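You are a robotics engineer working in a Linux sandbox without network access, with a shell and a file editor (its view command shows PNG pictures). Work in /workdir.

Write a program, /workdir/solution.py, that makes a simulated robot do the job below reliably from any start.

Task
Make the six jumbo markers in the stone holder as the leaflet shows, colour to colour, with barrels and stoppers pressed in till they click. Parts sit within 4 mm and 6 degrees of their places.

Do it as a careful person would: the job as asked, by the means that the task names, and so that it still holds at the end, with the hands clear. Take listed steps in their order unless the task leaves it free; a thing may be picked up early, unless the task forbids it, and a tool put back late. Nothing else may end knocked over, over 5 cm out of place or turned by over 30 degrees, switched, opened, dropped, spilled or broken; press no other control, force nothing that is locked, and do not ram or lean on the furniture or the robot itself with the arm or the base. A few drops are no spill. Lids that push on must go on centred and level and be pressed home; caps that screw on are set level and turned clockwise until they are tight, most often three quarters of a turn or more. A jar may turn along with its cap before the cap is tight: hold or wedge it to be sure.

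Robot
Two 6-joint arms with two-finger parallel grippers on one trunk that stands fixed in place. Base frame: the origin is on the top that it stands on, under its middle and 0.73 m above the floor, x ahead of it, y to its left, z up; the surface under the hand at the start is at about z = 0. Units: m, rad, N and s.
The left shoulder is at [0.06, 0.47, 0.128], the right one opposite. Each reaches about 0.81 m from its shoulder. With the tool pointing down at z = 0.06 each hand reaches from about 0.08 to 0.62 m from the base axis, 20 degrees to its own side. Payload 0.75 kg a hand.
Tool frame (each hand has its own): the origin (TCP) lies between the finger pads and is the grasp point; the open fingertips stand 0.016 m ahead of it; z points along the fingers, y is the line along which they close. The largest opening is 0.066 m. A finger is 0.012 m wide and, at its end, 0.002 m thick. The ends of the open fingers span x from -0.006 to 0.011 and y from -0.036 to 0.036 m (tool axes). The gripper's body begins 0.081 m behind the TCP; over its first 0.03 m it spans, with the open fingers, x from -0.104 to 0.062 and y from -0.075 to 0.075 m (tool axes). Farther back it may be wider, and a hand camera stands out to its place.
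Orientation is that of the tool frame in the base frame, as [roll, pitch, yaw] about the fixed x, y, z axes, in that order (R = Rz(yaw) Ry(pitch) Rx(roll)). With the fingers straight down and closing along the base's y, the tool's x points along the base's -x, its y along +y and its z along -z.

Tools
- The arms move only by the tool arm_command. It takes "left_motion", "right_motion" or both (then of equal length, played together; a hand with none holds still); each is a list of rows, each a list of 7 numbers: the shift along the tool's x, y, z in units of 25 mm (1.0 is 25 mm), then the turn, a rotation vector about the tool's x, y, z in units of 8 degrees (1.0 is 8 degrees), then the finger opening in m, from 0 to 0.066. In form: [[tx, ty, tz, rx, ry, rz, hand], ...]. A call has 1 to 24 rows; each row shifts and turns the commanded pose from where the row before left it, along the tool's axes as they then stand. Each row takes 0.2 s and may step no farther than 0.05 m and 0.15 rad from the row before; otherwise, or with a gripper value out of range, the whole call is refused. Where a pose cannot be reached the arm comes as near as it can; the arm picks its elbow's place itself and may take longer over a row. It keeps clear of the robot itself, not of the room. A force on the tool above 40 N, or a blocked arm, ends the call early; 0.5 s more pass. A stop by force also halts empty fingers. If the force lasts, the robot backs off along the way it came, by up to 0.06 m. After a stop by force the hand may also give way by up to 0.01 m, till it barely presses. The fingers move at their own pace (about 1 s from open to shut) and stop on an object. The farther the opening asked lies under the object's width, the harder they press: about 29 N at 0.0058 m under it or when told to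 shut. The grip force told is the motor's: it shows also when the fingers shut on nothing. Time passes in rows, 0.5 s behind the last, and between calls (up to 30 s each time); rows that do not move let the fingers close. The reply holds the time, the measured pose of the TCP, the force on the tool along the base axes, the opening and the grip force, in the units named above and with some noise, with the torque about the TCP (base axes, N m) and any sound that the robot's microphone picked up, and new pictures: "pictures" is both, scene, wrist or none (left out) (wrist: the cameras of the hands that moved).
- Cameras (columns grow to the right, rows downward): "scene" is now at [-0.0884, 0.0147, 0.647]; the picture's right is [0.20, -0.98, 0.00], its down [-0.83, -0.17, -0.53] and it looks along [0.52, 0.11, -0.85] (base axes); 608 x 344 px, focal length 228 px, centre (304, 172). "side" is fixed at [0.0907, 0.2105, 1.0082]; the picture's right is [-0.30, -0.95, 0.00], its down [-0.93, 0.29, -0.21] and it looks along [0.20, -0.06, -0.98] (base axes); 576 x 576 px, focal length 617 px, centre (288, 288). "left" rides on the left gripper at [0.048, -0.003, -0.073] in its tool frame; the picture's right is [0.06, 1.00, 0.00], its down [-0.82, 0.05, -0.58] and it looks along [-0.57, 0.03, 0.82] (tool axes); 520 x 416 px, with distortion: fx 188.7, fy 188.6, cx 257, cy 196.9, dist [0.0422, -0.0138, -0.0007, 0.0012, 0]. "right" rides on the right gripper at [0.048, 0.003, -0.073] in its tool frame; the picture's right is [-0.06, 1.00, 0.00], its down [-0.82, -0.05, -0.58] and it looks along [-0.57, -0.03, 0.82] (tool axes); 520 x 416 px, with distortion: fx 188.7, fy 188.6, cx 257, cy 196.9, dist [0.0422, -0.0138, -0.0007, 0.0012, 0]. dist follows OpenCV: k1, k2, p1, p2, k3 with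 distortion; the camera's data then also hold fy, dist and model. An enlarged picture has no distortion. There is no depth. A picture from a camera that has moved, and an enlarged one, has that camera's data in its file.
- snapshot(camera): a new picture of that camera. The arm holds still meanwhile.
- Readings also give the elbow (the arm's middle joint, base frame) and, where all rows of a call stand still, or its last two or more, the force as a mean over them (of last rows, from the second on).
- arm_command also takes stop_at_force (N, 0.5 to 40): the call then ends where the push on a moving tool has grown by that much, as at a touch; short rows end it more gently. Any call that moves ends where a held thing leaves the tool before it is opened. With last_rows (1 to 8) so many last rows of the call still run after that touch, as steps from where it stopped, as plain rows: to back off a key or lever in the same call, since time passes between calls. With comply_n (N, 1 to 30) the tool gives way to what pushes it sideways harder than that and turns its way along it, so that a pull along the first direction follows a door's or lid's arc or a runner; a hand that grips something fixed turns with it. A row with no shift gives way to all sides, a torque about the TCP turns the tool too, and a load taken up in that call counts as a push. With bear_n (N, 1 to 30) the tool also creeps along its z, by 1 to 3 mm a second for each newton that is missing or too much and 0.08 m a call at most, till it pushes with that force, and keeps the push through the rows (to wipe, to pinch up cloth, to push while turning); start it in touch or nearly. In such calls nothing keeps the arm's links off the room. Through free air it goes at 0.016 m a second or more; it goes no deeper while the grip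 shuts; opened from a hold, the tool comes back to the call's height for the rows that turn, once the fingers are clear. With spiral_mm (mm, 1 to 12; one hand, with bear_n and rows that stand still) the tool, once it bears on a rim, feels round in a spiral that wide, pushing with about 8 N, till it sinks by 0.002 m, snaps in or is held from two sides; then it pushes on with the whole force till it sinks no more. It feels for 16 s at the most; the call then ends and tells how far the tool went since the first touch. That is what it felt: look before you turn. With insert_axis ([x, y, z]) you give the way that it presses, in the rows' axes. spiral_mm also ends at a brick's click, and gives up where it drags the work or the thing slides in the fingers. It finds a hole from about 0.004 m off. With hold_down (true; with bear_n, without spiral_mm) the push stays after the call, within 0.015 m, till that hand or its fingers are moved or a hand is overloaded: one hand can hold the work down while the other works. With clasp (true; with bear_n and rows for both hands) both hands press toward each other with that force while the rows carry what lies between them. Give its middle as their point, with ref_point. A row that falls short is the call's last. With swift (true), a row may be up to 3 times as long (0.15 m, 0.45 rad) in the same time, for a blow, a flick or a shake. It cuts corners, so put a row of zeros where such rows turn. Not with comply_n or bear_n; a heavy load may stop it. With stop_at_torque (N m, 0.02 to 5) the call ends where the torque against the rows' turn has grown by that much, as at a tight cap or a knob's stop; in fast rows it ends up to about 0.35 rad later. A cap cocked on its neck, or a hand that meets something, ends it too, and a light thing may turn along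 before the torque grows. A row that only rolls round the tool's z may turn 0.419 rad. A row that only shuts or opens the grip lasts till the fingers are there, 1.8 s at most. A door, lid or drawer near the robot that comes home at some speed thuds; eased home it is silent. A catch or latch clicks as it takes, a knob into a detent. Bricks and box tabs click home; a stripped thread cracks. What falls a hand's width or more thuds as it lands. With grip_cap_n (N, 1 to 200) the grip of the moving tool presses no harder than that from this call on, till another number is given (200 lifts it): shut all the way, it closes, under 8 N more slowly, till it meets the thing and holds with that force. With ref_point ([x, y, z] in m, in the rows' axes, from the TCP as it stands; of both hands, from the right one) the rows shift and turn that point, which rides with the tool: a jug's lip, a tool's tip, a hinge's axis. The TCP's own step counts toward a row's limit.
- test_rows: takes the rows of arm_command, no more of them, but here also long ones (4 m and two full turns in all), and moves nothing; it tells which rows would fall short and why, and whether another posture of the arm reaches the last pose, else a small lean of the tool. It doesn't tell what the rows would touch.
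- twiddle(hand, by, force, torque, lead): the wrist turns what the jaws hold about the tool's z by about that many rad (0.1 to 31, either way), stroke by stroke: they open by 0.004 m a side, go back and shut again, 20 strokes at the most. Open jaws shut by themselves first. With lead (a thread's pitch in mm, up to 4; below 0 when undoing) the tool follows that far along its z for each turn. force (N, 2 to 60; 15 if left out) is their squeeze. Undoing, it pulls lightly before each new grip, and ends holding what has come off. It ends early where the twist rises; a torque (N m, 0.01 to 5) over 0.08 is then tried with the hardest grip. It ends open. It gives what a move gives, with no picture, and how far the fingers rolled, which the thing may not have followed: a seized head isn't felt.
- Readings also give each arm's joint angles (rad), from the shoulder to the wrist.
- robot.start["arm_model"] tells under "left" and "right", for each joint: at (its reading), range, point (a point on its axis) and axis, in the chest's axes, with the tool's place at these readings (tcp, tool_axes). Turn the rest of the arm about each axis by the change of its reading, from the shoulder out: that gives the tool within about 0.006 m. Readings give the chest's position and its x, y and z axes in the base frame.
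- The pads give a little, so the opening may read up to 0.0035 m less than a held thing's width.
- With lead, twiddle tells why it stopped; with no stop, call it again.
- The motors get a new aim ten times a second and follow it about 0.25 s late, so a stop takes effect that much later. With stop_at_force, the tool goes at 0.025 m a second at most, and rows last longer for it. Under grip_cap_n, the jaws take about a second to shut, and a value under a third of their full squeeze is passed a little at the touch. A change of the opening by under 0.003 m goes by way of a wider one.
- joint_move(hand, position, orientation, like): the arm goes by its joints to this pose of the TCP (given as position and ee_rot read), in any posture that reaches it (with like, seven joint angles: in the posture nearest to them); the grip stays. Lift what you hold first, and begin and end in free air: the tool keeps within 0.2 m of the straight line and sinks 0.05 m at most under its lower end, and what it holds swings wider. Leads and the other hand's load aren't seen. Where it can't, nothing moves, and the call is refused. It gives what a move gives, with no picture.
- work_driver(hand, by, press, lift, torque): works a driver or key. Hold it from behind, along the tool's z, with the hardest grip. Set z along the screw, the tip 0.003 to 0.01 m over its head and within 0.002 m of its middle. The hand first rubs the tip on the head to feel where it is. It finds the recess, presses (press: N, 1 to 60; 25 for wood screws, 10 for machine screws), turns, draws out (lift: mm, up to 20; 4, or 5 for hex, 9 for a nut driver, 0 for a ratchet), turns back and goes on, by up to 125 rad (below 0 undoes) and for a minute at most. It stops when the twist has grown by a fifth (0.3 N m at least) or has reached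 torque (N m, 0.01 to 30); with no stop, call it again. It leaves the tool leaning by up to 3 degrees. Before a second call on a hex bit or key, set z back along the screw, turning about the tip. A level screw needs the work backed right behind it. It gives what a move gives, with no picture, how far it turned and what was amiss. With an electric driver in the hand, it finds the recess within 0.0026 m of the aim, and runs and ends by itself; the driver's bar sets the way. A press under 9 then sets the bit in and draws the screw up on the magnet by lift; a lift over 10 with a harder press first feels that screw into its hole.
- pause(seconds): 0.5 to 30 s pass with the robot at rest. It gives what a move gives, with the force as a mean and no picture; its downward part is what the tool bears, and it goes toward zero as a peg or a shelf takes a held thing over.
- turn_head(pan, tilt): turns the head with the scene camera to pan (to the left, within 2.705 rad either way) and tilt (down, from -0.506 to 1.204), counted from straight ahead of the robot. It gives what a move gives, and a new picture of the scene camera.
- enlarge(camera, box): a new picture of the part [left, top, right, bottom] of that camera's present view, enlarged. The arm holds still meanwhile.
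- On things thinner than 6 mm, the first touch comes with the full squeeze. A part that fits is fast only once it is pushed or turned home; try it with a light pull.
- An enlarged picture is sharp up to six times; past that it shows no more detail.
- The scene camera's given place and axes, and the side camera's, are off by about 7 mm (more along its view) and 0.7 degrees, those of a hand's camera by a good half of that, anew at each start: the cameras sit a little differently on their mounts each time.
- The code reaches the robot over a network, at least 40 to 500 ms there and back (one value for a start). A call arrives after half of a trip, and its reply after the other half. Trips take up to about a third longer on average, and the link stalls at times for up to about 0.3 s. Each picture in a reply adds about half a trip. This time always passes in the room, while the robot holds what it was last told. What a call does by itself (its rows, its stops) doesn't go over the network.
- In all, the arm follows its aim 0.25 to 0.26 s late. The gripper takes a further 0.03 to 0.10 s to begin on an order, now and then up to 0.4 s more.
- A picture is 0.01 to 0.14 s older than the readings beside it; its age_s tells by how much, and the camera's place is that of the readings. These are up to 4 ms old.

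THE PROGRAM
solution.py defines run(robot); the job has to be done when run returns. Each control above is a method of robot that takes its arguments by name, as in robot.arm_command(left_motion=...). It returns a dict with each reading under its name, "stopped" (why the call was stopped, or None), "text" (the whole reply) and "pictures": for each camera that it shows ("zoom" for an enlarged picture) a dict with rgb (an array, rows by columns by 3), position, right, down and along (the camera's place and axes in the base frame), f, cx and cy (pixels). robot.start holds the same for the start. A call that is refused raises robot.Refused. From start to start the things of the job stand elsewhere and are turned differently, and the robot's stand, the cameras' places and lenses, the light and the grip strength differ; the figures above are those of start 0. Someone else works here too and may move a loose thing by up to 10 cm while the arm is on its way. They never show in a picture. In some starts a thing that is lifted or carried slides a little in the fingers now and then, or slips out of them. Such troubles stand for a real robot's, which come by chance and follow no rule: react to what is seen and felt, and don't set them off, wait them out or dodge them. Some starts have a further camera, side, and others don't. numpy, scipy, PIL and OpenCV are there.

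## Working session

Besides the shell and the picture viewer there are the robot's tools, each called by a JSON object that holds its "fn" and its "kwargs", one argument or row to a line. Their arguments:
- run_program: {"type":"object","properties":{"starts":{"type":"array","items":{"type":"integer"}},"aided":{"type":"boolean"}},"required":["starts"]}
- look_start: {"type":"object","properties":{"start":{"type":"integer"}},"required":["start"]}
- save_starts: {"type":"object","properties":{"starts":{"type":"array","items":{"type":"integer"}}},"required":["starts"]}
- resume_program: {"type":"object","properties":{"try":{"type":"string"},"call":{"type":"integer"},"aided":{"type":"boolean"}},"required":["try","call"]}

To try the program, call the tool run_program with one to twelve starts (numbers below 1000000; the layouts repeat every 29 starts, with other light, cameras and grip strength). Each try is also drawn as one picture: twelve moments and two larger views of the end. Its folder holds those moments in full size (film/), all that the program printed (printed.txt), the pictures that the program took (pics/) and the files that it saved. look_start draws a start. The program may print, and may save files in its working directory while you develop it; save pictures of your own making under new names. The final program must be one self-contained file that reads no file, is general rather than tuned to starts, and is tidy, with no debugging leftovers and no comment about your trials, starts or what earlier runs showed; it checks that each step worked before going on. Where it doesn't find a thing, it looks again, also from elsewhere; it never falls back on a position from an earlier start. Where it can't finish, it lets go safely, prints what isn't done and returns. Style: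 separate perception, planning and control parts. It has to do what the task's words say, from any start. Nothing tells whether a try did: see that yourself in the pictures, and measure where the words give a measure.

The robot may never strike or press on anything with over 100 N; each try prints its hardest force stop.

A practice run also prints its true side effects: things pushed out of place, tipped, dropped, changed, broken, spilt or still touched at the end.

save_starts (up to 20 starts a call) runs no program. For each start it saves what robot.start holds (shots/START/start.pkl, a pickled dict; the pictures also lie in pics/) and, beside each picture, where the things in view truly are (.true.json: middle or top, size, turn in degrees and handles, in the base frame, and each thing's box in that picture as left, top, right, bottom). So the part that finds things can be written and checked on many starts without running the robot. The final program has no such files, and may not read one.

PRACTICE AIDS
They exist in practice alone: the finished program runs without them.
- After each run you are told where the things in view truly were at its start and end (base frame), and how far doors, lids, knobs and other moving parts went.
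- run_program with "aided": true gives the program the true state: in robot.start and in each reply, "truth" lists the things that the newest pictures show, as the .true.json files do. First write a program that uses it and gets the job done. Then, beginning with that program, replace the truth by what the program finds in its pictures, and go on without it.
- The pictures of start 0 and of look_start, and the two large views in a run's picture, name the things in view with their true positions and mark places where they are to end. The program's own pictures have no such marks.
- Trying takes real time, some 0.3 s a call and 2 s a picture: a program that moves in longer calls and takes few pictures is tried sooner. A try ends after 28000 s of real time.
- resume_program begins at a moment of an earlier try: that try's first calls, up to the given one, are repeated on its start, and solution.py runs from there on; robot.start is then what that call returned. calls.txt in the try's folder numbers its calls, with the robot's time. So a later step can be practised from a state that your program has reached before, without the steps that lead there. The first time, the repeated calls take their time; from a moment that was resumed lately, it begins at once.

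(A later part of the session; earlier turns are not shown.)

```bash
cd /workdir; sed -n '1935,1990p' runs/016_start0/trace.txt | grep -v "held moved" | cut -c1-150; sed -n '795,850p' runs/016_start2/trace.txt | grep -v "held moved" | cut -c1-150
```

```text
      [l #867 t=879.0 n=1 p=[286.9  87.9 171.1] e=[ 1.55 -0.21  4.67] a=0.8 f=[ 0.7 -0.7  3.2] w=17.5]  
  lowered 0 [-0.28  0.1   0.15]
  LOOK #868 left span 0.004
    held kept blue stopper 43 0.8 [-2.02  0.1   5.9 ] 27.9 [ 7.81  0.08 24.46]
    locate holder 136 0.51 [ 0.23 -2.74 -0.55] [ 0.3 -0.1 -0.2]
  offset left [ 4.44 -4.4   2.1 ] [-0.15 -1.77 -1.6 ]
      [l #869 t=880.5 n=1 p=[285.5  89.9 165.5] e=[ 0.55 -0.19  2.01] a=0.4 f=[ 0.9 -0.8  2.4] w=17.5]  
  lowered 0 [1.11 0.08 0.27]
      [l #870 t=881.3 n=1 p=[284.4  90.7 177.4] e=[ -1.1    0.57 -10.09] a=1.0 f=[ 0.9 -1.7 -2.8] w=17.5]  
      [l #871 t=882.0 n=1 p=[286.8  90.5 178.7] e=[-1.06  1.39 -2.42] a=0.6 f=[-0.4 -0.7 -1.3] w=17.5]  
      [l #872 t=882.8 n=1 p=[288.2  89.1 172.8] e=[ 0.7  -0.18 -1.17] a=0.6 f=[ 2.1 -4.3  0.6] w=17.5]  
      [l #873 t=883.8 n=1 p=[287.5  90.9 166.6] e=[ 1.5   0.52 -3.48] a=0.6 f=[ 4.9 -5.1  0.6] w=17.5]  
  lowered 1 [-0.96 -0.62 -0.86]
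      [l #874 t=884.7 n=1 p=[286.   91.4 184.8] e=[ 0.48  1.33 -9.28] a=1.0 f=[ 0.1 -1.1 -3.6] w=17.5]  
      [l #875 t=885.4 n=1 p=[287.   89.  184.4] e=[0.9 0.1 0.8] a=0.3 f=[ 2.9 -1.7  2. ] w=17.5]  
      [l #876 t=886.2 n=1 p=[285.9  90.6 175.3] e=[0.43 0.4  1.97] a=0.5 f=[ 2.  -2.2  2.1] w=17.5]  
      [l #877 t=887.0 n=1 p=[286.2  89.8 172.5] e=[ 0.56 -0.36  4.45] a=0.7 f=[ 0.2 -0.9  2.9] w=17.5]  
      [l #878 t=887.7 n=1 p=[285.6  90.1 169.2] e=[-0.01 -0.49  4.9 ] a=0.8 f=[0.  0.1 2.7] w=17.5]  
      [l #879 t=888.5 n=1 p=[285.7  90.2 167.4] e=[-0.19 -0.67  5.1 ] a=0.8 f=[ 0.6 -0.2  3. ] w=17.5]  
      [l #880 t=889.2 n=1 p=[285.9  91.  164.8] e=[-0.22 -0.11  4.5 ] a=0.7 f=[-0.1 -0.5  3.3] w=17.5]  
  lowered 2 [ 0.28 -0.33  0.88]
  depth -0.6 push 0.3 tip [-0.25  0.4   0.62] top [-0.46  0.7   0.6 ]
      [l #881 t=890.0 n=1 p=[286.8  90.  162.4] e=[ 0.61 -0.78  5.1 ] a=0.8 f=[-0.3 -0.8  2.7] w=17.5]  
  depth 1.8 push -0.3 tip [ 0.72 -0.65 -1.77] top [ 0.47 -0.31 -1.79]
      [l #882 t=890.8 n=1 p=[286.8  89.9 160.2] e=[ 1.03 -1.    5.89] a=0.8 f=[ 1.1 -0.8  2. ] w=17.5]  
  depth 4.0 push -1.0 tip [ 0.66 -0.75 -3.97] top [ 0.45 -0.41 -3.99]
      [l #883 t=891.5 n=1 p=[286.6  90.1 157.8] e=[ 1.25 -0.91  6.49] a=0.8 f=[ 0.2 -0.3  2.4] w=17.5]  
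  depth 6.4 push -0.6 tip [ 0.46 -0.55 -6.37] top [ 0.25 -0.21 -6.39]
      [l #884 t=892.3 n=1 p=[287.1  88.9 156.7] e=[ 2.07 -2.03  8.39] a=1.0 f=[ 0.7 -1.8  6.4] w=17.5]  
  depth 7.5 push 3.4 tip [ 1.02 -1.91 -7.45] top [ 0.77 -1.44 -7.47]
      [l #885 t=893.1 n=1 p=[287.3  87.8 156.4] e=[ 2.88 -3.68 11.08] a=1.5 f=[ 1.6 -1.7 12. ] w=17.5]  
  depth 7.8 push 9.0 tip [ 1.22 -3.31 -7.7 ] top [ 0.98 -2.61 -7.74]
      [l #886 t=893.8 n=1 p=[286.5  88.  156.3] e=[ 2.79 -4.68 13.98] a=2.0 f=[ 1.9 -2.7 12.8] w=17.5]  
  depth 7.9 push 9.8 tip [ 0.55 -3.29 -7.77] top [ 0.21 -2.45 -7.82]
      [l #887 t=894.6 n=1 p=[286.   88.3 156.2] e=[ 2.64 -5.53 16.87] a=2.5 f=[ 1.6 -1.4 15.6] w=17.5]  
  depth 8.0 push 12.6 tip [ 0.18 -3.19 -7.83] top [-0.26 -2.19 -7.9 ]
      [l #888 t=895.4 n=1 p=[285.9  88.5 156.3] e=[ 2.69 -6.4  19.97] a=2.7 f=[ 1.5 -1.6 17.6] w=17.5]  
  depth 7.9 push 14.6 tip [ 0.13 -3.09 -7.71] top [-0.35 -2.02 -7.79]
      [l #889 t=896.1 n=1 p=[285.9  88.3 156.2] e=[ 2.81 -7.62 22.87] a=3.4 f=[ 1.6 -1.9 21.2] w=17.5]  
  depth 8.0 push 18.2 tip [ 0.24 -3.58 -7.76] top [-0.33 -2.28 -7.86]
      [l #890 t=896.9 n=1 p=[286.1  87.9 156.1] e=[ 3.17 -9.23 25.76] a=3.8 f=[ 0.6 -1.2 22.8] w=17.5]  
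  depth 8.1 push 19.8 tip [ 0.51 -4.16 -7.82] top [-0.11 -2.72 -7.93]
      [l #891 t=897.7 n=1 p=[286.2  87.8 156.1] e=[  3.56 -10.8   28.76] a=4.3 f=[ 2.1 -2.5 27.3] w=17.5]  
  depth 8.0 push 24.3 tip [ 0.74 -4.46 -7.77] top [ 0.02 -2.86 -7.91]
      [l #892 t=898.4 n=1 p=[286.   88.8 156.7] e=[-0.2  1.   2.6] a=0.7 f=[-3.4  3.1  0.1] w=17.5]  
      [l #893 t=899.2 n=1 p=[285.4  89.5 157.3] e=[-0.8  1.7 -0.8] a=0.3 f=[-3.7  3.1 -1.5] w=17.5]  
      [l #894 t=899.9 n=1 p=[285.9  89.  160.2] e=[-0.3  1.2 -1.9] a=0.3 f=[-3.1  3.5 -2.9] w=17.5]  
      [l #895 t=900.7 n=1 p=[285.5  89.1 161.2] e=[-0.7  1.3 -4.9] a=0.4 f=[-1.2  3.4 -2.1] w=17.5]  
      [l #896 t=901.7 n=2 p=[285.5  89.  184.5] e=[ -0.7   1.2 -10.6] a=1.1 f=[ 1.1 -1.7 -4.2] w=17.5]  
REPLAN put
PUT blue stopper left 0.1 final
      [l #897 t=902.5 n=1 p=[284.4  89.7 201.1] e=[ -1.1   0.7 -11. ] a=1.1 f=[ 0.4 -1.2 -3.9] w=17.5]  
      [l #898 t=903.4 n=1 p=[287.  99. 207.] e=[ 0.5  -0.48 -5.11] a=0.8 f=[ 3.8 -5.5  1.4] w=17.5]  
  LOOK #899 left span 0.04
    held kept blue stopper 51 0.94 [-2.08  0.05  6.07] 27.77 [ 7.7   0.08 24.65]
PUT orange ink core right 0.6 final
      [r #356 t=418.0 n=5 p=[ 351.3 -309.2  263.4] e=[-0.9  -0.7  -6.11] a=1.1 f=[ 0.1  0.6 -2.6] w=10.3]  
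      [r #357 t=422.1 n=17 p=[184.8 104.8 267.7] e=[-1.49 -1.81 -1.88] a=1.1 f=[-2.2 -8.7 -3.8] w=10.3]  
  LOOK #358 right span 0.04
    held kept orange ink core 101 0.95 [-10.21   0.01   0.38] 32.02 [34.86  0.02 72.44]
    locate holder 155 0.75 [-0.2   7.12  3.27] [-0.31  1.81  0.46]
  offset right [0.35 8.77 4.03] [-1.51  0.56  2.26]
      [r #359 t=424.2 n=1 p=[191.3 105.4 267. ] e=[ 1.56 -1.69 -0.72] a=0.5 f=[-2.2 -8.3 -2.9] w=10.3]  
      [r #360 t=425.2 n=1 p=[191.9 107.6 252.3] e=[ 2.16  0.51 -4.15] a=1.0 f=[1.2 5.3 1.7] w=10.3]  
  LOOK #361 right span 0.012
    held kept orange ink core 101 0.95 [-10.22   0.     0.4 ] 32.03 [34.86  0.09 72.46]
    locate holder 166 0.73 [-1.43 -0.66 -0.11] [-0.1  -0.02 -0.1 ]
  offset right [-0.94  8.02  3.8 ] [-1.42  0.65  2.32]
    measure orange barrel 83 0.99 [ 0.34  1.25 -1.56] [0.02 0.   1.  ]
      [r #362 t=427.2 n=1 p=[189.2 113.4 242.8] e=[-1.43 -1.44 -1.09] a=0.6 f=[-2.  -8.7 -3.4] w=10.3]  
      [r #363 t=428.1 n=1 p=[192.9 116.1 240.3] e=[-1.09 -0.29  4.19] a=0.5 f=[-0.7  0.7  2.3] w=10.3]  
      [r #364 t=429.1 n=1 p=[193.2 115.3 225.3] e=[-0.79  0.23 -4.38] a=0.9 f=[0.6 5.1 2.3] w=10.3]  
  lowered 0 [-0.05  0.54  3.4 ]
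  LOOK #365 right span 0.004
    held kept orange ink core 94 0.89 [-10.22   0.01   0.4 ] 32.03 [34.86  0.1  72.46]
    locate holder 198 0.66 [-1.54 -3.62  1.25] [ 0.37 -0.12 -0.35]
  offset right [-1.97  4.51  5.55] [-1.21  0.27  2.6 ]
      [r #366 t=431.1 n=1 p=[193.3 115.2 224.4] e=[-1.25 -3.02 -2.58] a=1.0 f=[-2.1 -6.  -2.4] w=10.3]  
      [r #367 t=432.0 n=1 p=[194.5 119.8 224.3] e=[-0.49 -1.83 -0.49] a=0.6 f=[-2.1 -8.4 -2.4] w=10.3]  
      [r #368 t=433.0 n=1 p=[194.4 120.  221.2] e=[ 0.12 -0.23 -1.41] a=0.7 f=[1.1 3.5 2.6] w=10.3]  
  lowered 0 [-0.65 -1.6  -0.84]
      [r #369 t=433.9 n=1 p=[194.1 117.6 243.2] e=[ 0.15 -1.83 -3.41] a=0.6 f=[-1.6 -9.  -3. ] w=10.3]  
      [r #370 t=434.8 n=1 p=[195.3 119.4 237.1] e=[ 1.72 -1.45  2.97] a=0.6 f=[0.3 0.2 2.5] w=10.3]  
      [r #371 t=435.8 n=1 p=[193.6 119.8 220.8] e=[ 1.8  -0.23 -4.13] a=0.6 f=[0.7 4.3 4.6] w=10.3]  
  lowered 1 [-0.08 -0.35 -0.35]
  depth -1.9 push 2.6 tip [0.11 0.35 1.85] top [0.16 0.55 1.85]
      [r #372 t=436.8 n=1 p=[193.4 121.3 220.4] e=[ 1.7   1.45 -1.53] a=0.5 f=[1.3 8.8 7.2] w=10.3]  
  depth -1.5 push 5.2 tip [-0.02  2.59  1.51] top [-0.04  2.02  1.51]
      [r #373 t=437.7 n=1 p=[193.1 120.3 220.4] e=[1.44 1.76 1.47] a=0.8 f=[1.9 9.5 8.2] w=10.3]  
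  depth -1.6 push 6.2 tip [-0.17  2.32  1.57] top [-0.35  1.    1.57]
      [r #374 t=439.3 n=4 p=[192.6 115.8 273.1] e=[ 0.94 -2.74 -1.83] a=0.5 f=[ -2.5 -10.7  -5.3] w=10.3]  
REPLAN put
PUT orange ink core right 0.5 final
      [r #375 t=440.2 n=1 p=[192.3 114.3 256.7] e=[ -0.31   2.62 -16.4 ] a=1.8 f=[ 4.1 13.   3.3] w=10.3]  
      [r #376 t=441.2 n=1 p=[192.4 113.6 251.5] e=[ -0.21   1.92 -15.21] a=1.9 f=[ 2.7 14.6  4.8] w=10.3]  
  LOOK #377 right span 0.04
    held kept orange ink core 97 0.91 [-10.15  -0.04   0.31] 31.93 [34.81  0.32 72.45]
    locate holder 196 0.78 [ 1.23 -1.24 -1.62] [ 0.71 -0.01  0.46]
  offset right [-1.31  3.94  4.82] [-1.56 -0.43  2.27]
      [r #378 t=443.1 n=1 p=[193.3 111.7 253.2] e=[ 0.9  -1.9  -1.37] a=0.6 f=[ -1.3 -10.   -4. ] w=10.3]  
      [r #379 t=444.0 n=1 p=[194.7 117.  252.7] e=[ 1.16 -3.08 -1.91] a=1.0 f=[ -2.9 -10.5  -3.8] w=10.3]  
  LOOK #380 right span 0.012
    held kept orange ink core 102 0.95 [-10.15  -0.04   0.31] 31.95 [34.84  0.34 72.43]
    locate holder 180 0.75 [0.74 2.19 0.16] [-0.55  0.04  0.12]
  offset right [-0.74  5.8   4.29] [-1.55  0.11  2.12]
    measure orange barrel 85 1.0 [-0.03 -0.03  0.05] [0.02 0.01 1.  ]
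```

```bash
cd /workdir; wc -l src/*.py dev/*; ls runs
```

```text
     95 src/a_geom.py
    180 src/b_model.py
    326 src/c_vision.py
    214 src/d1_survey.py
    111 src/d2_eye.py
    301 src/e_plan.py
    105 src/f_arm.py
    211 src/g_hand.py
     88 src/h_job.py
     24 dev/an1.py
     48 dev/an2.py
     24 dev/an3.py
     41 dev/an4.py
     13 dev/an5.py
     26 dev/an6.py
     29 dev/an7.py
     16 dev/an8.py
     10 dev/an9.py
     48 dev/base.py
      5 dev/build.sh
   3671 dev/cal_c.png
   3194 dev/cal_s.png
     73 dev/dbg.py
     23 dev/feas.py
   2391 dev/g1.png
   2395 dev/g2.png
   4100 dev/g3.png
   2331 dev/g4.png
     50 dev/hand0.py
     32 dev/kin.py
      2 dev/load.py
   3230 dev/m1.png
   2981 dev/m2.png
     14 dev/mont.py
     34 dev/rp.py
     10 dev/see.py
      6 dev/sub.py
      7 dev/sv.py
      3 dev/tr.sh
     16 dev/tsurvey.py
     83 dev/vis0.py
     32 dev/x1.py
     11 dev/x2.py
      7 dev/x3.py
  26611 total
003_start8
004_start0
005_start0
006_start0
007_start0
008_start0
008_start5
009_start0
010_start0
011_start0
012_start0
013_start1
013_start13
013_start18
013_start19
013_start2
013_start8
014_start0
014_start1
014_start10
014_start11
014_start12
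014_start14
014_start3
014_start4
014_start5
014_start6
014_start7
014_start9
015_start0
016_start0
016_start1
016_start2
016_start3
```

```bash
cd /workdir; cat src/a_geom.py src/b_model.py
```

```text
"""Make six jumbo markers in the stone holder: all barrels, then the ink cores, then the stoppers.

Perception finds the things with the head's camera and measures them closely with the hands' cameras.
Planning chooses the arm, the grasp and the way. Control moves the arms and checks each step.
"""
from dataclasses import dataclass

import cv2
import numpy as np
from scipy.optimize import linear_sum_assignment
from scipy.spatial.transform import Rotation

# ======================================================================================
# Geometry
# ======================================================================================

UP = np.array([0.0, 0.0, 1.0])
LEVEL = np.array([1.0, 1.0, 0.0])
norm = np.linalg.norm


def unit(v):
    return v / np.maximum(norm(v, axis=-1, keepdims=True), 1e-12)


def turn(rotvec):
    """The rotation matrix of a rotation vector, or of each of many."""
    return Rotation.from_rotvec(rotvec).as_matrix()


def rotvec_of(matrix):
    return Rotation.from_matrix(matrix).as_rotvec()


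def angle_between(a, b):
    return np.arctan2(norm(np.cross(a, b)), a @ b)


def turn_onto(a, b):
    """The smallest rotation that takes direction a to direction b."""
    return turn(unit(np.cross(a, b)) * angle_between(a, b))


def attitude(axis):
    """A rotation with this z axis and a level y axis."""
    heading, tilt = np.arctan2(axis[1], axis[0]), np.arctan2(norm(axis[:2]), axis[2])
    return Rotation.from_euler("ZY", [heading, tilt]).as_matrix()


def lattice(*spans_and_steps):
    """Grid points about the origin, with a (span, step) for each dimension."""
    axes = [np.arange(-round(span / step), round(span / step) + 1) * step for span, step in spans_and_steps]
    return np.stack(np.meshgrid(*axes, indexing="ij"), -1).reshape(-1, len(axes))


class Pose:
    """A rigid transform, or a stack of them: position p and rotation R."""

    def __init__(self, p=(0.0, 0.0, 0.0), R=None):
        self.p = np.array(p, float)
        self.R = np.eye(3) if R is None else np.array(R, float)

    def __matmul__(self, other):
        return Pose(self(other.p), self.R @ other.R)

    def __call__(self, points):
        return np.einsum("...ij,...j->...i", self.R, points) + self.p

    def __getitem__(self, which):
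        return Pose(self.p[which], self.R[which])

    def inverse(self):
        back = Pose(R=self.R.swapaxes(-1, -2))
        return Pose(-back(self.p), back.R)

    def shifted(self, shift):
        p = self.p + shift
        return Pose(p, np.broadcast_to(self.R, p.shape + (3,)))

    def turned(self, R, about):
        return Pose(about + R @ (self.p - about), R @ self.R)

    @property
    def axis(self):
        return self.R[..., 2]

    @property
    def yaw(self):
        return np.arctan2(self.R[1, 0], self.R[0, 0])


def on_table(x, y, yaw=0.0):
    return Pose((x, y, 0.0), turn(UP * yaw))


# ======================================================================================
# The things of the job
# ======================================================================================

COLOURS = ("red", "orange", "yellow", "green", "blue", "purple")
DARK, PALE = 6, 7  # kinds of outline beside the six paints: darker inside, greyer inside
OWN = -1           # stands for the paint of the part itself

TIP = 0.016                                # how far the fingertips stand ahead of the grip's origin
PINCH = np.array([0.0, 0.0, TIP - 0.004])  # where the pads meet a part's axis, in the grip's frame


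class Trouble(Exception):
    """A step did not go as planned."""


@dataclass(frozen=True)
class Piece:
    """A convex solid of revolution: (radius, height) corners from the top down."""
    corners: tuple
    look: int = OWN
    ends: tuple = (True, True)  # whether its top and bottom rims show as outlines


@dataclass(frozen=True)
class Shape:
    """A part's form and how it is handled. Heights are counted from its top."""
    name: str
    length: float
    radius: float
    pieces: tuple
    bore: float = 0.0
    pinches: tuple = (0.0,)  # how far under its top the fingers may take it, the best first
    entry: float = 0.0       # how deep its tip is led into the part below
    clicks: bool = False

    @property
    def tip(self):
        return -self.length * UP


CAP = Shape("cap", 0.012, 0.0119, (Piece(((0.0119, 0.0), (0.0119, -0.012))),), bore=0.0069)
BARREL = Shape("barrel", 0.130, 0.0095, (
    Piece(((0.0095, 0.0), (0.0095, -0.100))),
    Piece(((0.0061, -0.100), (0.0061, -0.112), (0.0035, -0.123)), PALE, (False, False))),
    bore=0.0069, pinches=(0.016, 0.055), entry=0.030, clicks=True)
CORE = Shape("ink core", 0.085, 0.006, (
    Piece(((0.0045, 0.0), (0.0059, -0.0016), (0.0059, -0.022))),
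    Piece(((0.0061, -0.022), (0.0061, -0.063)), PALE, (False, False)),
    Piece(((0.0059, -0.063), (0.0059, -0.0834), (0.0045, -0.085)))),
    pinches=(0.016, 0.034), entry=0.036)
STOPPER = Shape("stopper", 0.021, 0.0095, (
    Piece(((0.008, 0.0), (0.0095, -0.0015), (0.0095, -0.012))),
    Piece(((0.0061, -0.012), (0.0061, -0.020), (0.0055, -0.021)), OWN, (False, True))),
    pinches=(0.005,), entry=0.009, clicks=True)

GOES_INTO = {BARREL: CAP, CORE: BARREL, STOPPER: BARREL}
FITTED_TOP = {CAP: 0.041, BARREL: 0.141, CORE: 0.130, STOPPER: 0.153}
RACKED_TOP = {BARREL: 0.136, CORE: 0.089}


@dataclass(eq=False)
class Block:
    """The holder or a rack: a box on the table with a grid of holes in its top."""
    name: str
    size: tuple
    holes: np.ndarray
    hole_radius: float
    pose: Pose = None

    def hole(self, index, height=None):
        return self.pose(np.r_[self.holes[index], self.size[2] if height is None else height])


@dataclass(eq=False)
class Part:
    """A cap, barrel, core or stopper. Its pose is that of its top, with z up along it."""
    shape: Shape
    colour: int
    block: Block = None   # the block that it stands in; without one, local is in the world's frame
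    hole: int = None
    local: Pose = None    # None while it is held, is inside its barrel or has not been found
    fitted: bool = False
    not_at: tuple = ()    # spots where a close look has not found it

    @property
    def name(self):
        return f"{COLOURS[self.colour]} {self.shape.name}"

    @property
    def pose(self):
        return self.block.pose @ self.local if self.block else self.local

    @property
    def upright(self):
        return abs(self.pose.axis[2]) > 0.9

    def put(self, pose, block=None, hole=None):
        self.block, self.hole = block, hole
        self.local = block.pose.inverse() @ pose if block else pose

    def stand_in(self, block, hole, top):
        self.block, self.hole, self.local = block, hole, Pose(np.r_[block.holes[hole], top])


@dataclass
class Seat:
    """A place to set a part: its pose when the fingers let go, and how deep it is then in a hole."""
    pose: Pose
    depth: float = 0.0
    block: Block = None
    hole: int = None
    host: Part = None     # the cap or barrel that it goes into


def grid(columns, rows, pitch):
    return np.array([((i - (columns - 1) / 2) * pitch, (j - (rows - 1) / 2) * pitch)
                     for j in range(rows) for i in range(columns)])


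def resting(shape, spot, axis):
    """The pose of a part that stands or lies with its middle over this spot of a level surface."""
    height = shape.length / 2 if abs(axis[2]) > 0.5 else shape.radius
    return Pose(spot + height * UP + shape.length / 2 * axis, attitude(axis))


def level_directions(count):
    angles = np.arange(count) * 2 * np.pi / count
    return np.c_[np.cos(angles), np.sin(angles), np.zeros(count)]


class World:
    """What is known of where everything is, in the frame in which the head's camera sees it."""

    def __init__(self):
        self.holder = Block("holder", (0.27, 0.08, 0.029), grid(6, 1, 0.042), 0.0)
        self.racks = {BARREL: Block("barrel rack", (0.150, 0.098, 0.036), grid(3, 2, 0.048), 0.0074),
                      CORE: Block("core rack", (0.150, 0.196, 0.026), grid(3, 4, 0.048), 0.0074)}
        self.parts = {(shape, colour): Part(shape, colour, fitted=shape is CAP)
                      for shape in (CAP, BARREL, CORE, STOPPER) for colour in range(6)}
        self.leaflet = None                 # the two ends of its foot
        self.bare_spots = np.zeros((0, 3))  # where the table shows with nothing on it

    def blocks(self):
        return [block for block in (self.holder, *self.racks.values()) if block.pose]

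    def located(self):
        return [part for part in self.parts.values() if part.local]

    def with_parts(self, block):
        return [block] + [part for part in self.located() if part.block is block]

    def free_holes(self, block):
        taken = {part.hole for part in self.located() if part.block is block}
        return [i for i in range(len(block.holes)) if i not in taken]

    def behind_leaflet(self, points):
        if self.leaflet is None:
            return np.zeros(points.shape[:-1], bool)
        left, right = self.leaflet
        along = (points - right) @ (left - right) / norm(left - right) ** 2
        return (abs(along - 0.5) < 0.53) & ((points - right) @ unit(np.cross(left - right, UP)) > 0.02)

    def host(self, part):
        return self.parts[GOES_INTO[part.shape], part.colour]

    def final_seat(self, part):
        host, shape = self.host(part), part.shape
        return Seat(host.pose.shifted((shape.length - shape.entry) * host.pose.axis),
                    shape.entry, self.holder, part.colour, host)

    def rack_seats(self, part):
        rack = self.racks.get(part.shape)
        if not rack or not rack.pose:
            return []
        top = RACKED_TOP[part.shape] + 0.003
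        return [Seat(Pose(rack.hole(i, top)), rack.size[2] + part.shape.length - top, rack, i)
                for i in self.free_holes(rack)]
```

```bash
cd /workdir; cat src/c_vision.py
```

```text
# ======================================================================================
# Perception: fitting outlines to pictures
# ======================================================================================

# Lowest hue, highest hue and least saturation of each paint.
PAINTS = np.array([(-12, 16, 0.70), (17, 32, 0.77), (37, 62, 0.70),
                   (80, 145, 0.48), (210, 243, 0.48), (255, 320, 0.50)], np.float32)


def soft(x, width):
    return np.clip(x / width + 0.5, 0.0, 1.0)


def hue_match(hue, kinds):
    low, high = PAINTS[kinds, 0], PAINTS[kinds, 1]
    return soft((high - low) / 2 - np.abs((hue - (low + high) / 2 + 180) % 360 - 180), 3)


class View:
    """An undistorted picture, its camera as stated, and where it shows each paint and where it is dark."""

    def __init__(self, picture):
        self.rgb = picture["rgb"].astype(np.float32)
        self.height, self.width = self.rgb.shape[:2]
        self.f = picture["f"]
        self.centre = np.array([picture["cx"], picture["cy"]]) - 0.5
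        axes = np.column_stack([picture["right"], picture["down"], picture["along"]])
        self.stated = Pose(picture["position"], Rotation.from_matrix(axes).as_matrix())
        self.smooth = cv2.GaussianBlur(self.rgb, (0, 0), 0.7) / 255
        hue, self.saturation, self.value = cv2.split(cv2.cvtColor(self.smooth, cv2.COLOR_RGB2HSV))
        layers = [hue_match(hue, colour) * soft(self.saturation - PAINTS[colour, 2], 0.08)
                  * soft(self.value - 0.055, 0.03) for colour in range(6)]
        layers.append(soft(0.55 - self.value / np.median(self.value), 0.2))
        self.paints = np.array([cv2.blur(layer.astype(np.float32), (3, 3)) for layer in layers])
        self.masked = np.zeros(self.rgb.shape[:2], np.uint8)  # pixels that the fingers cover

    def pixels(self, camera, points):
        local = (points - camera.p) @ camera.R
        return local[..., :2] / np.maximum(local[..., 2:], 1e-3) * self.f + self.centre

    def inside(self, pixels, margin=3):
        return ((pixels > margin) & (pixels < np.array([self.width, self.height]) - 1 - margin)).all(-1)

    def lookup(self, image, pixels, layer=None):
        column = np.clip(np.rint(pixels[..., 0]), 0, self.width - 1).astype(int)
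        row = np.clip(np.rint(pixels[..., 1]), 0, self.height - 1).astype(int)
        return image[row, column] if layer is None else image[layer, row, column]

    def shows(self, camera, points):
        pixels = self.pixels(camera, points)
        ahead = (points - camera.p) @ camera.axis > 0.02
        return ahead & self.inside(pixels) & (self.lookup(self.masked, pixels) == 0)


class Outline:
    """Points on expected edges, with their tangents, outward directions and kinds."""

    def __init__(self, strokes=()):
        strokes = [s for s in strokes if len(s[0])]
        self.points, self.tangents, self.outward = (
            np.vstack([s[i] for s in strokes]) if strokes else np.zeros((0, 3)) for i in range(3))
        self.kinds = np.repeat([s[3] for s in strokes], [len(s[0]) for s in strokes]).astype(int)

    def __len__(self):
        return len(self.points)

    def __getitem__(self, which):
        chosen = Outline()
        for name, values in vars(self).items():
            setattr(chosen, name, values[which])
        return chosen


def arc(centre, e1, e2, radius, start, end, count):
    angles = (start + (np.arange(count) + 0.5) / max(count, 1) * (end - start))[:, None]
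    radial = np.cos(angles) * e1 + np.sin(angles) * e2
    return centre + radius * radial, np.cos(angles) * e2 - np.sin(angles) * e1, radial


def segment(a, b, outward, count):
    steps = ((np.arange(count) + 0.5) / max(count, 1))[:, None]
    return a + steps * (b - a), np.tile(unit(b - a), (count, 1)), np.tile(outward, (count, 1))


def part_strokes(part, pose, eye, f):
    """The silhouette of a part seen from eye, and the rim of its bore."""
    axis, toward = pose.axis, eye - pose.p
    eye_height = toward @ axis
    eye_radius = max(norm(toward - eye_height * axis), 1e-6)
    e1 = unit(toward - eye_height * axis)
    e2 = np.cross(axis, e1)
    density = min(f / norm(toward) / 3.0, 900.0)
    strokes = []
    for piece in part.shape.pieces:
        kind = part.colour if piece.look == OWN else piece.look
        corners = piece.corners
        limits = [np.pi if eye_height > corners[0][1] else 0.0]  # each face shows up to this angle
        for (r0, z0), (r1, z1) in zip(corners, corners[1:]):
            slope = (r1 - r0) / (z0 - z1)
            limit = np.arccos(np.clip((r0 - slope * (eye_height - z0)) / eye_radius, -1, 1))
            limits.append(limit)
            if 0.2 < limit < np.pi - 0.2:
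                seen = (z0 - z1) * eye_radius / norm(toward - axis * (z0 + z1) / 2)
                for side in (1, -1):
                    radial = np.cos(limit) * e1 + side * np.sin(limit) * e2
                    strokes.append((*segment(pose.p + r0 * radial + z0 * axis, pose.p + r1 * radial + z1 * axis,
                                             radial, int(min(seen * density, 45))), kind))
        limits.append(np.pi if eye_height < corners[-1][1] else 0.0)
        for i, (radius, height) in enumerate(corners):
            if (i == 0 and not piece.ends[0]) or (i == len(corners) - 1 and not piece.ends[1]):
                continue
            count = int(round(abs(limits[i] - limits[i + 1]) * max(radius * density, 3.0)))
            for side in (1, -1):
                strokes.append((*arc(pose.p + height * axis, e1, side * e2, radius,
                                     limits[i], limits[i + 1], count), kind))
    if part.shape.bore and eye_height > 0.25 * eye_radius:
        count = max(12, int(2 * np.pi * part.shape.bore * density))
        strokes.append((*arc(pose.p, e1, e2, part.shape.bore, 0, 2 * np.pi, count), DARK))
    return strokes


def block_strokes(block, free_holes, eye):
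    """The far edges of the grey holder, or the empty holes of a wooden rack."""
    pose = block.pose
    if block.hole_radius:
        return [(*arc(block.hole(i), pose.R[:, 0], pose.R[:, 1], block.hole_radius, 0, 2 * np.pi, 16), DARK)
                for i in free_holes]
    corners = pose(np.array([(-1, -1, 2), (1, -1, 2), (1, 1, 2), (-1, 1, 2)]) * block.size / 2)
    strokes = []
    for a, b in zip(corners, np.roll(corners, -1, 0)):
        outward = unit(np.cross(b - a, UP))
        if (eye - a) @ outward < 0:
            strokes.append((*segment(a, b, outward, int(norm(b - a) / 0.005)), PALE))
    return strokes


def finger_strokes(opening):
    """The edges of both fingertips in the grip's frame."""
    strokes = []
    for side in (-1, 1):
        near, far, back, outer, outer_back = (
            np.array([x, side * (opening / 2 + y), TIP + z]) for x, y, z in (
                (0.0048, 0.0, 0.0), (-0.0048, 0.0, 0.0), (-0.0130, 0.0022, -0.02),
                (0.0048, 0.0015, 0.0), (0.0085, 0.0108, -0.02)))
        inward = np.array([0.0, -side, 0.0])
        strokes += [(*segment(near, far, inward, 12), DARK), (*segment(far, back, inward, 20), DARK),
                    (*segment(outer, outer_back, UP - inward, 24), DARK)]
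    return strokes


def mask_fingers(view, mount, opening):
    """Mark the pixels that the fingers cover; mount is the camera's pose in the grip's frame."""
    for side in (-1, 1):
        corners = np.array([(x, side * (opening / 2 + y), TIP + z) for x, y, z in (
            (0.006, -0.001, 0.001), (-0.006, -0.001, 0.001), (0.006, 0.003, 0.001), (-0.03, 0.003, -0.06),
            (0.017, 0.032, -0.055), (0.017, 0.09, -0.055), (-0.03, 0.09, -0.06))])
        cv2.fillConvexPoly(view.masked, cv2.convexHull(view.pixels(mount, corners).astype(np.int32)), 1)


def hidden(points, eye, solids, blocks=(), swell=0.0):
    """Which points lie behind or within the blocks or the (shape, pose) solids, swollen by so much."""
    covered = np.zeros(len(points), bool)
    for shape, pose in solids:
        start = (eye - pose.p) @ pose.R
        rays = (points - eye) @ pose.R
        for piece in shape.pieces:
            radius = max(r for r, _ in piece.corners) - 0.0004 + swell
            top, bottom = piece.corners[0][1] - 0.0015 + swell, piece.corners[-1][1] + 0.001 - swell
            a = np.maximum((rays[:, :2] ** 2).sum(1), 1e-12)
            b = rays[:, :2] @ start[:2]
            root = np.sqrt(np.maximum(b * b - a * (start[:2] @ start[:2] - radius ** 2), 0.0))
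            levels = (np.array([[top], [bottom]]) - start[2]) / (rays[:, 2] + 1e-12)
            enter = np.maximum((-b - root) / a, levels.min(0))
            leave = np.minimum((-b + root) / a, levels.max(0))
            covered |= (enter < leave) & (enter < 1.0) & (leave > 0.0)
    for block in blocks:
        half = np.array(block.size) / 2
        start = (eye - block.pose.p) @ block.pose.R - UP * half[2]
        rays = (points - eye) @ block.pose.R + 1e-12
        faces = np.array([(half - 0.0005 - start) / rays, (0.0005 - half - start) / rays])
        enter, leave = faces.min(0).max(1), faces.max(0).min(1)
        covered |= (enter < leave) & (enter < 1.0) & (leave > 0.0)
    return covered


def sample(image, pixels):
    pixels = pixels.astype(np.float32)
    return cv2.remap(image, pixels[..., 0], pixels[..., 1], cv2.INTER_LINEAR, borderMode=cv2.BORDER_REPLICATE)


def find_edges(view, camera, outline, reach):
    """Search across each outline point for its edge: the pixel found, the normal and whether it was found."""
    expected = view.pixels(camera, outline.points)
    along = view.pixels(camera, outline.points + 1e-4 * outline.tangents) - expected
    normals = np.c_[-along[:, 1], along[:, 0]] / (norm(along, axis=1, keepdims=True) + 1e-12)
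    outward = view.pixels(camera, outline.points + 1e-4 * outline.outward) - expected
    normals *= np.where((normals * outward).sum(1, keepdims=True) < 0, -1.0, 1.0)
    offsets = np.arange(-reach - 4, reach + 4.01, 0.5)
    rungs = expected[:, None] + offsets[None, :, None] * normals[:, None]
    colours = sample(view.rgb, rungs)
    hue, saturation, value = cv2.split(cv2.cvtColor(sample(view.smooth, rungs), cv2.COLOR_RGB2HSV))
    kinds = outline.kinds[:, None]
    tint = hue_match(hue, np.minimum(kinds, 5)) * saturation * soft(value - 0.045, 0.03)
    likeness = np.select([kinds == DARK, kinds == PALE], [-np.log(value + 0.05), -saturation], tint)

    middle = np.arange(8, len(offsets) - 8)
    before, after = colours[:, middle - 2], colours[:, middle + 2]
    contrast = norm(after - before, axis=2) / (norm(after + before, axis=2) / 2 + 20)
    fitting = (likeness[:, middle - 5] - likeness[:, middle + 5]) / 0.35
    score = np.minimum(fitting, 1) * (fitting > 0.4) * contrast * np.exp(-0.5 * (offsets[middle] / reach) ** 2)
    best = middle[score.argmax(1)]

    rows, window = np.arange(len(best))[:, None], best[:, None] + np.arange(-4, 5)
    profile = colours[rows, window]
    slopes = np.einsum("ijk,ik->ij", np.diff(profile, axis=1), profile[:, -1] - profile[:, 0])
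    slopes = np.maximum(slopes - 0.15 * slopes.max(1, keepdims=True), 0)
    shift = offsets[best] + slopes @ (np.arange(-4, 4) + 0.5) * 0.5 / (slopes.sum(1) + 1e-9)
    found = expected + shift[:, None] * normals
    return found, normals, (score.max(1) > 0.04) & view.inside(found)


@dataclass
class Fit:
    """A camera pose that lays an outline on a picture's edges."""
    camera: Pose
    outline: Outline
    matched: np.ndarray      # per outline point: its edge was found where the pose puts it

    def count(self):
        return int(self.matched.sum())

    def share(self):
        return self.count() / max(len(self.outline), 1)


def fit_camera(view, camera, outline_from, slack, pivot=None, prior=None, reaches=(8, 5, 3, 2, 2)):
    """Move the camera until outline_from(camera) lies on the picture's edges.

    slack is how far (m, then rad about the pivot) the result is expected to lie from the prior pose.
    """
    prior = prior or camera
    pivot = camera.p if pivot is None else pivot
    stiffness = 1.0 / np.repeat(slack, 6 // len(slack)) ** 2
    for reach in reaches:
        outline = outline_from(camera)
        if len(outline) < 8:
            return Fit(camera, outline, np.zeros(len(outline), bool))
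        found, normals, valid = find_edges(view, camera, outline, reach)
        for _ in range(4):
            misses = ((found - view.pixels(camera, outline.points)) * normals).sum(1)
            local = (outline.points - camera.p) @ camera.R
            gradient = np.c_[normals, -(normals * local[:, :2]).sum(1) / local[:, 2]] * view.f / local[:, 2:]
            gradient = gradient @ camera.R.T
            jacobian = -np.c_[gradient, np.cross(outline.points - pivot, gradient)]
            weights = valid / (1 + (misses / (0.2 * reach)) ** 2) / 0.6 ** 2
            back = prior @ camera.inverse()
            pull = np.r_[back(pivot) - pivot, rotvec_of(back.R)]
            normal = jacobian.T @ (jacobian * weights[:, None]) + np.diag(stiffness)
            step = np.linalg.solve(normal, jacobian.T @ (weights * misses) + stiffness * pull)
            camera = camera.turned(turn(step[3:]), pivot).shifted(step[:3])
    return Fit(camera, outline, valid & (np.abs(misses) < 1.0))


def best_shift(view, camera, outline, shifts, depth=0.003):
    """Of these shifts of an outline, the one that leaves most paint inside and least outside; and its score."""
    painted = outline.kinds < DARK
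    outline = outline[painted if painted.any() else outline.kinds == DARK]
    outline = outline[::max(1, len(outline) // 100)]
    if not len(outline):
        return np.zeros(3), 0.0
    score = -0.2 * norm(shifts, axis=1)
    for sign in (1, -1):
        pixels = view.pixels(camera, (outline.points - sign * depth * outline.outward)[None] + shifts[:, None])
        score += sign * (view.lookup(view.paints, pixels, outline.kinds[None]) * view.inside(pixels)).mean(1)
    return shifts[score.argmax()], score.max()


def visible(view, camera, world, points, but=None, also_hiding=()):
    """Which of these points the picture shows, with all that is known to stand in the way."""
    solids = [(part.shape, part.pose) for part in world.located() if part is not but] + list(also_hiding)
    return view.shows(camera, points) & ~hidden(points, camera.p, solids, world.blocks())


def world_outline(view, camera, world, things, also_hiding=()):
    """The visible outline of these parts and blocks."""
    strokes = []
    for thing in things:
        if isinstance(thing, Block):
            strokes += block_strokes(thing, world.free_holes(thing), camera.p)
        elif view.inside(view.pixels(camera, thing.pose.p), -250):
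            strokes += part_strokes(thing, thing.pose, camera.p, view.f)
    outline = Outline(strokes)
    return outline[visible(view, camera, world, outline.points, None, also_hiding)]


def part_outline(view, camera, part, pose):
    """A part's outline as far as it lies in the picture and the part itself does not hide it."""
    outline = Outline(part_strokes(part, pose, camera.p, view.f))
    return outline[view.inside(view.pixels(camera, outline.points))
                   & ~hidden(outline.points, camera.p, [(part.shape, pose)])]


def fit_mount(view, stated, opening):
    """The camera's pose in the grip's frame, from the fingertips in its picture."""
    outline = Outline(finger_strokes(opening))
    shifts = lattice((0.016, 0.001), (0.012, 0.001), (0.018, 0.002))
    light = np.log(view.value + 0.03)
    few = outline[::3]
    outside, inside = (view.lookup(light, view.pixels(stated, (few.points + d * few.outward)[None] - shifts[:, None]))
                       for d in (0.001, -0.001))
    start = stated.shifted(shifts[np.argmax(np.clip(outside - inside, -1, 0.7).sum(1))])
    return fit_camera(view, start, lambda camera: outline[view.shows(camera, outline.points)],
                      (0.02, 0.002), reaches=(6, 4, 3, 2))


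def fit_part(view, camera, part, pose, slack, shown, reaches=(8, 5, 3, 2, 2)):
    """Fit one part's pose, starting from pose, to those of its outline's points that shown() lets through."""
    def outline_from(moved):
        outline = part_outline(view, moved, part, pose)
        return outline[shown((camera @ moved.inverse())(outline.points))]

    fit = fit_camera(view, camera, outline_from, slack, pose(-part.shape.pinches[0] * UP), reaches=reaches)
    moved = camera @ fit.camera.inverse() @ pose
    return Pose(moved.p, attitude(moved.axis)), fit
```

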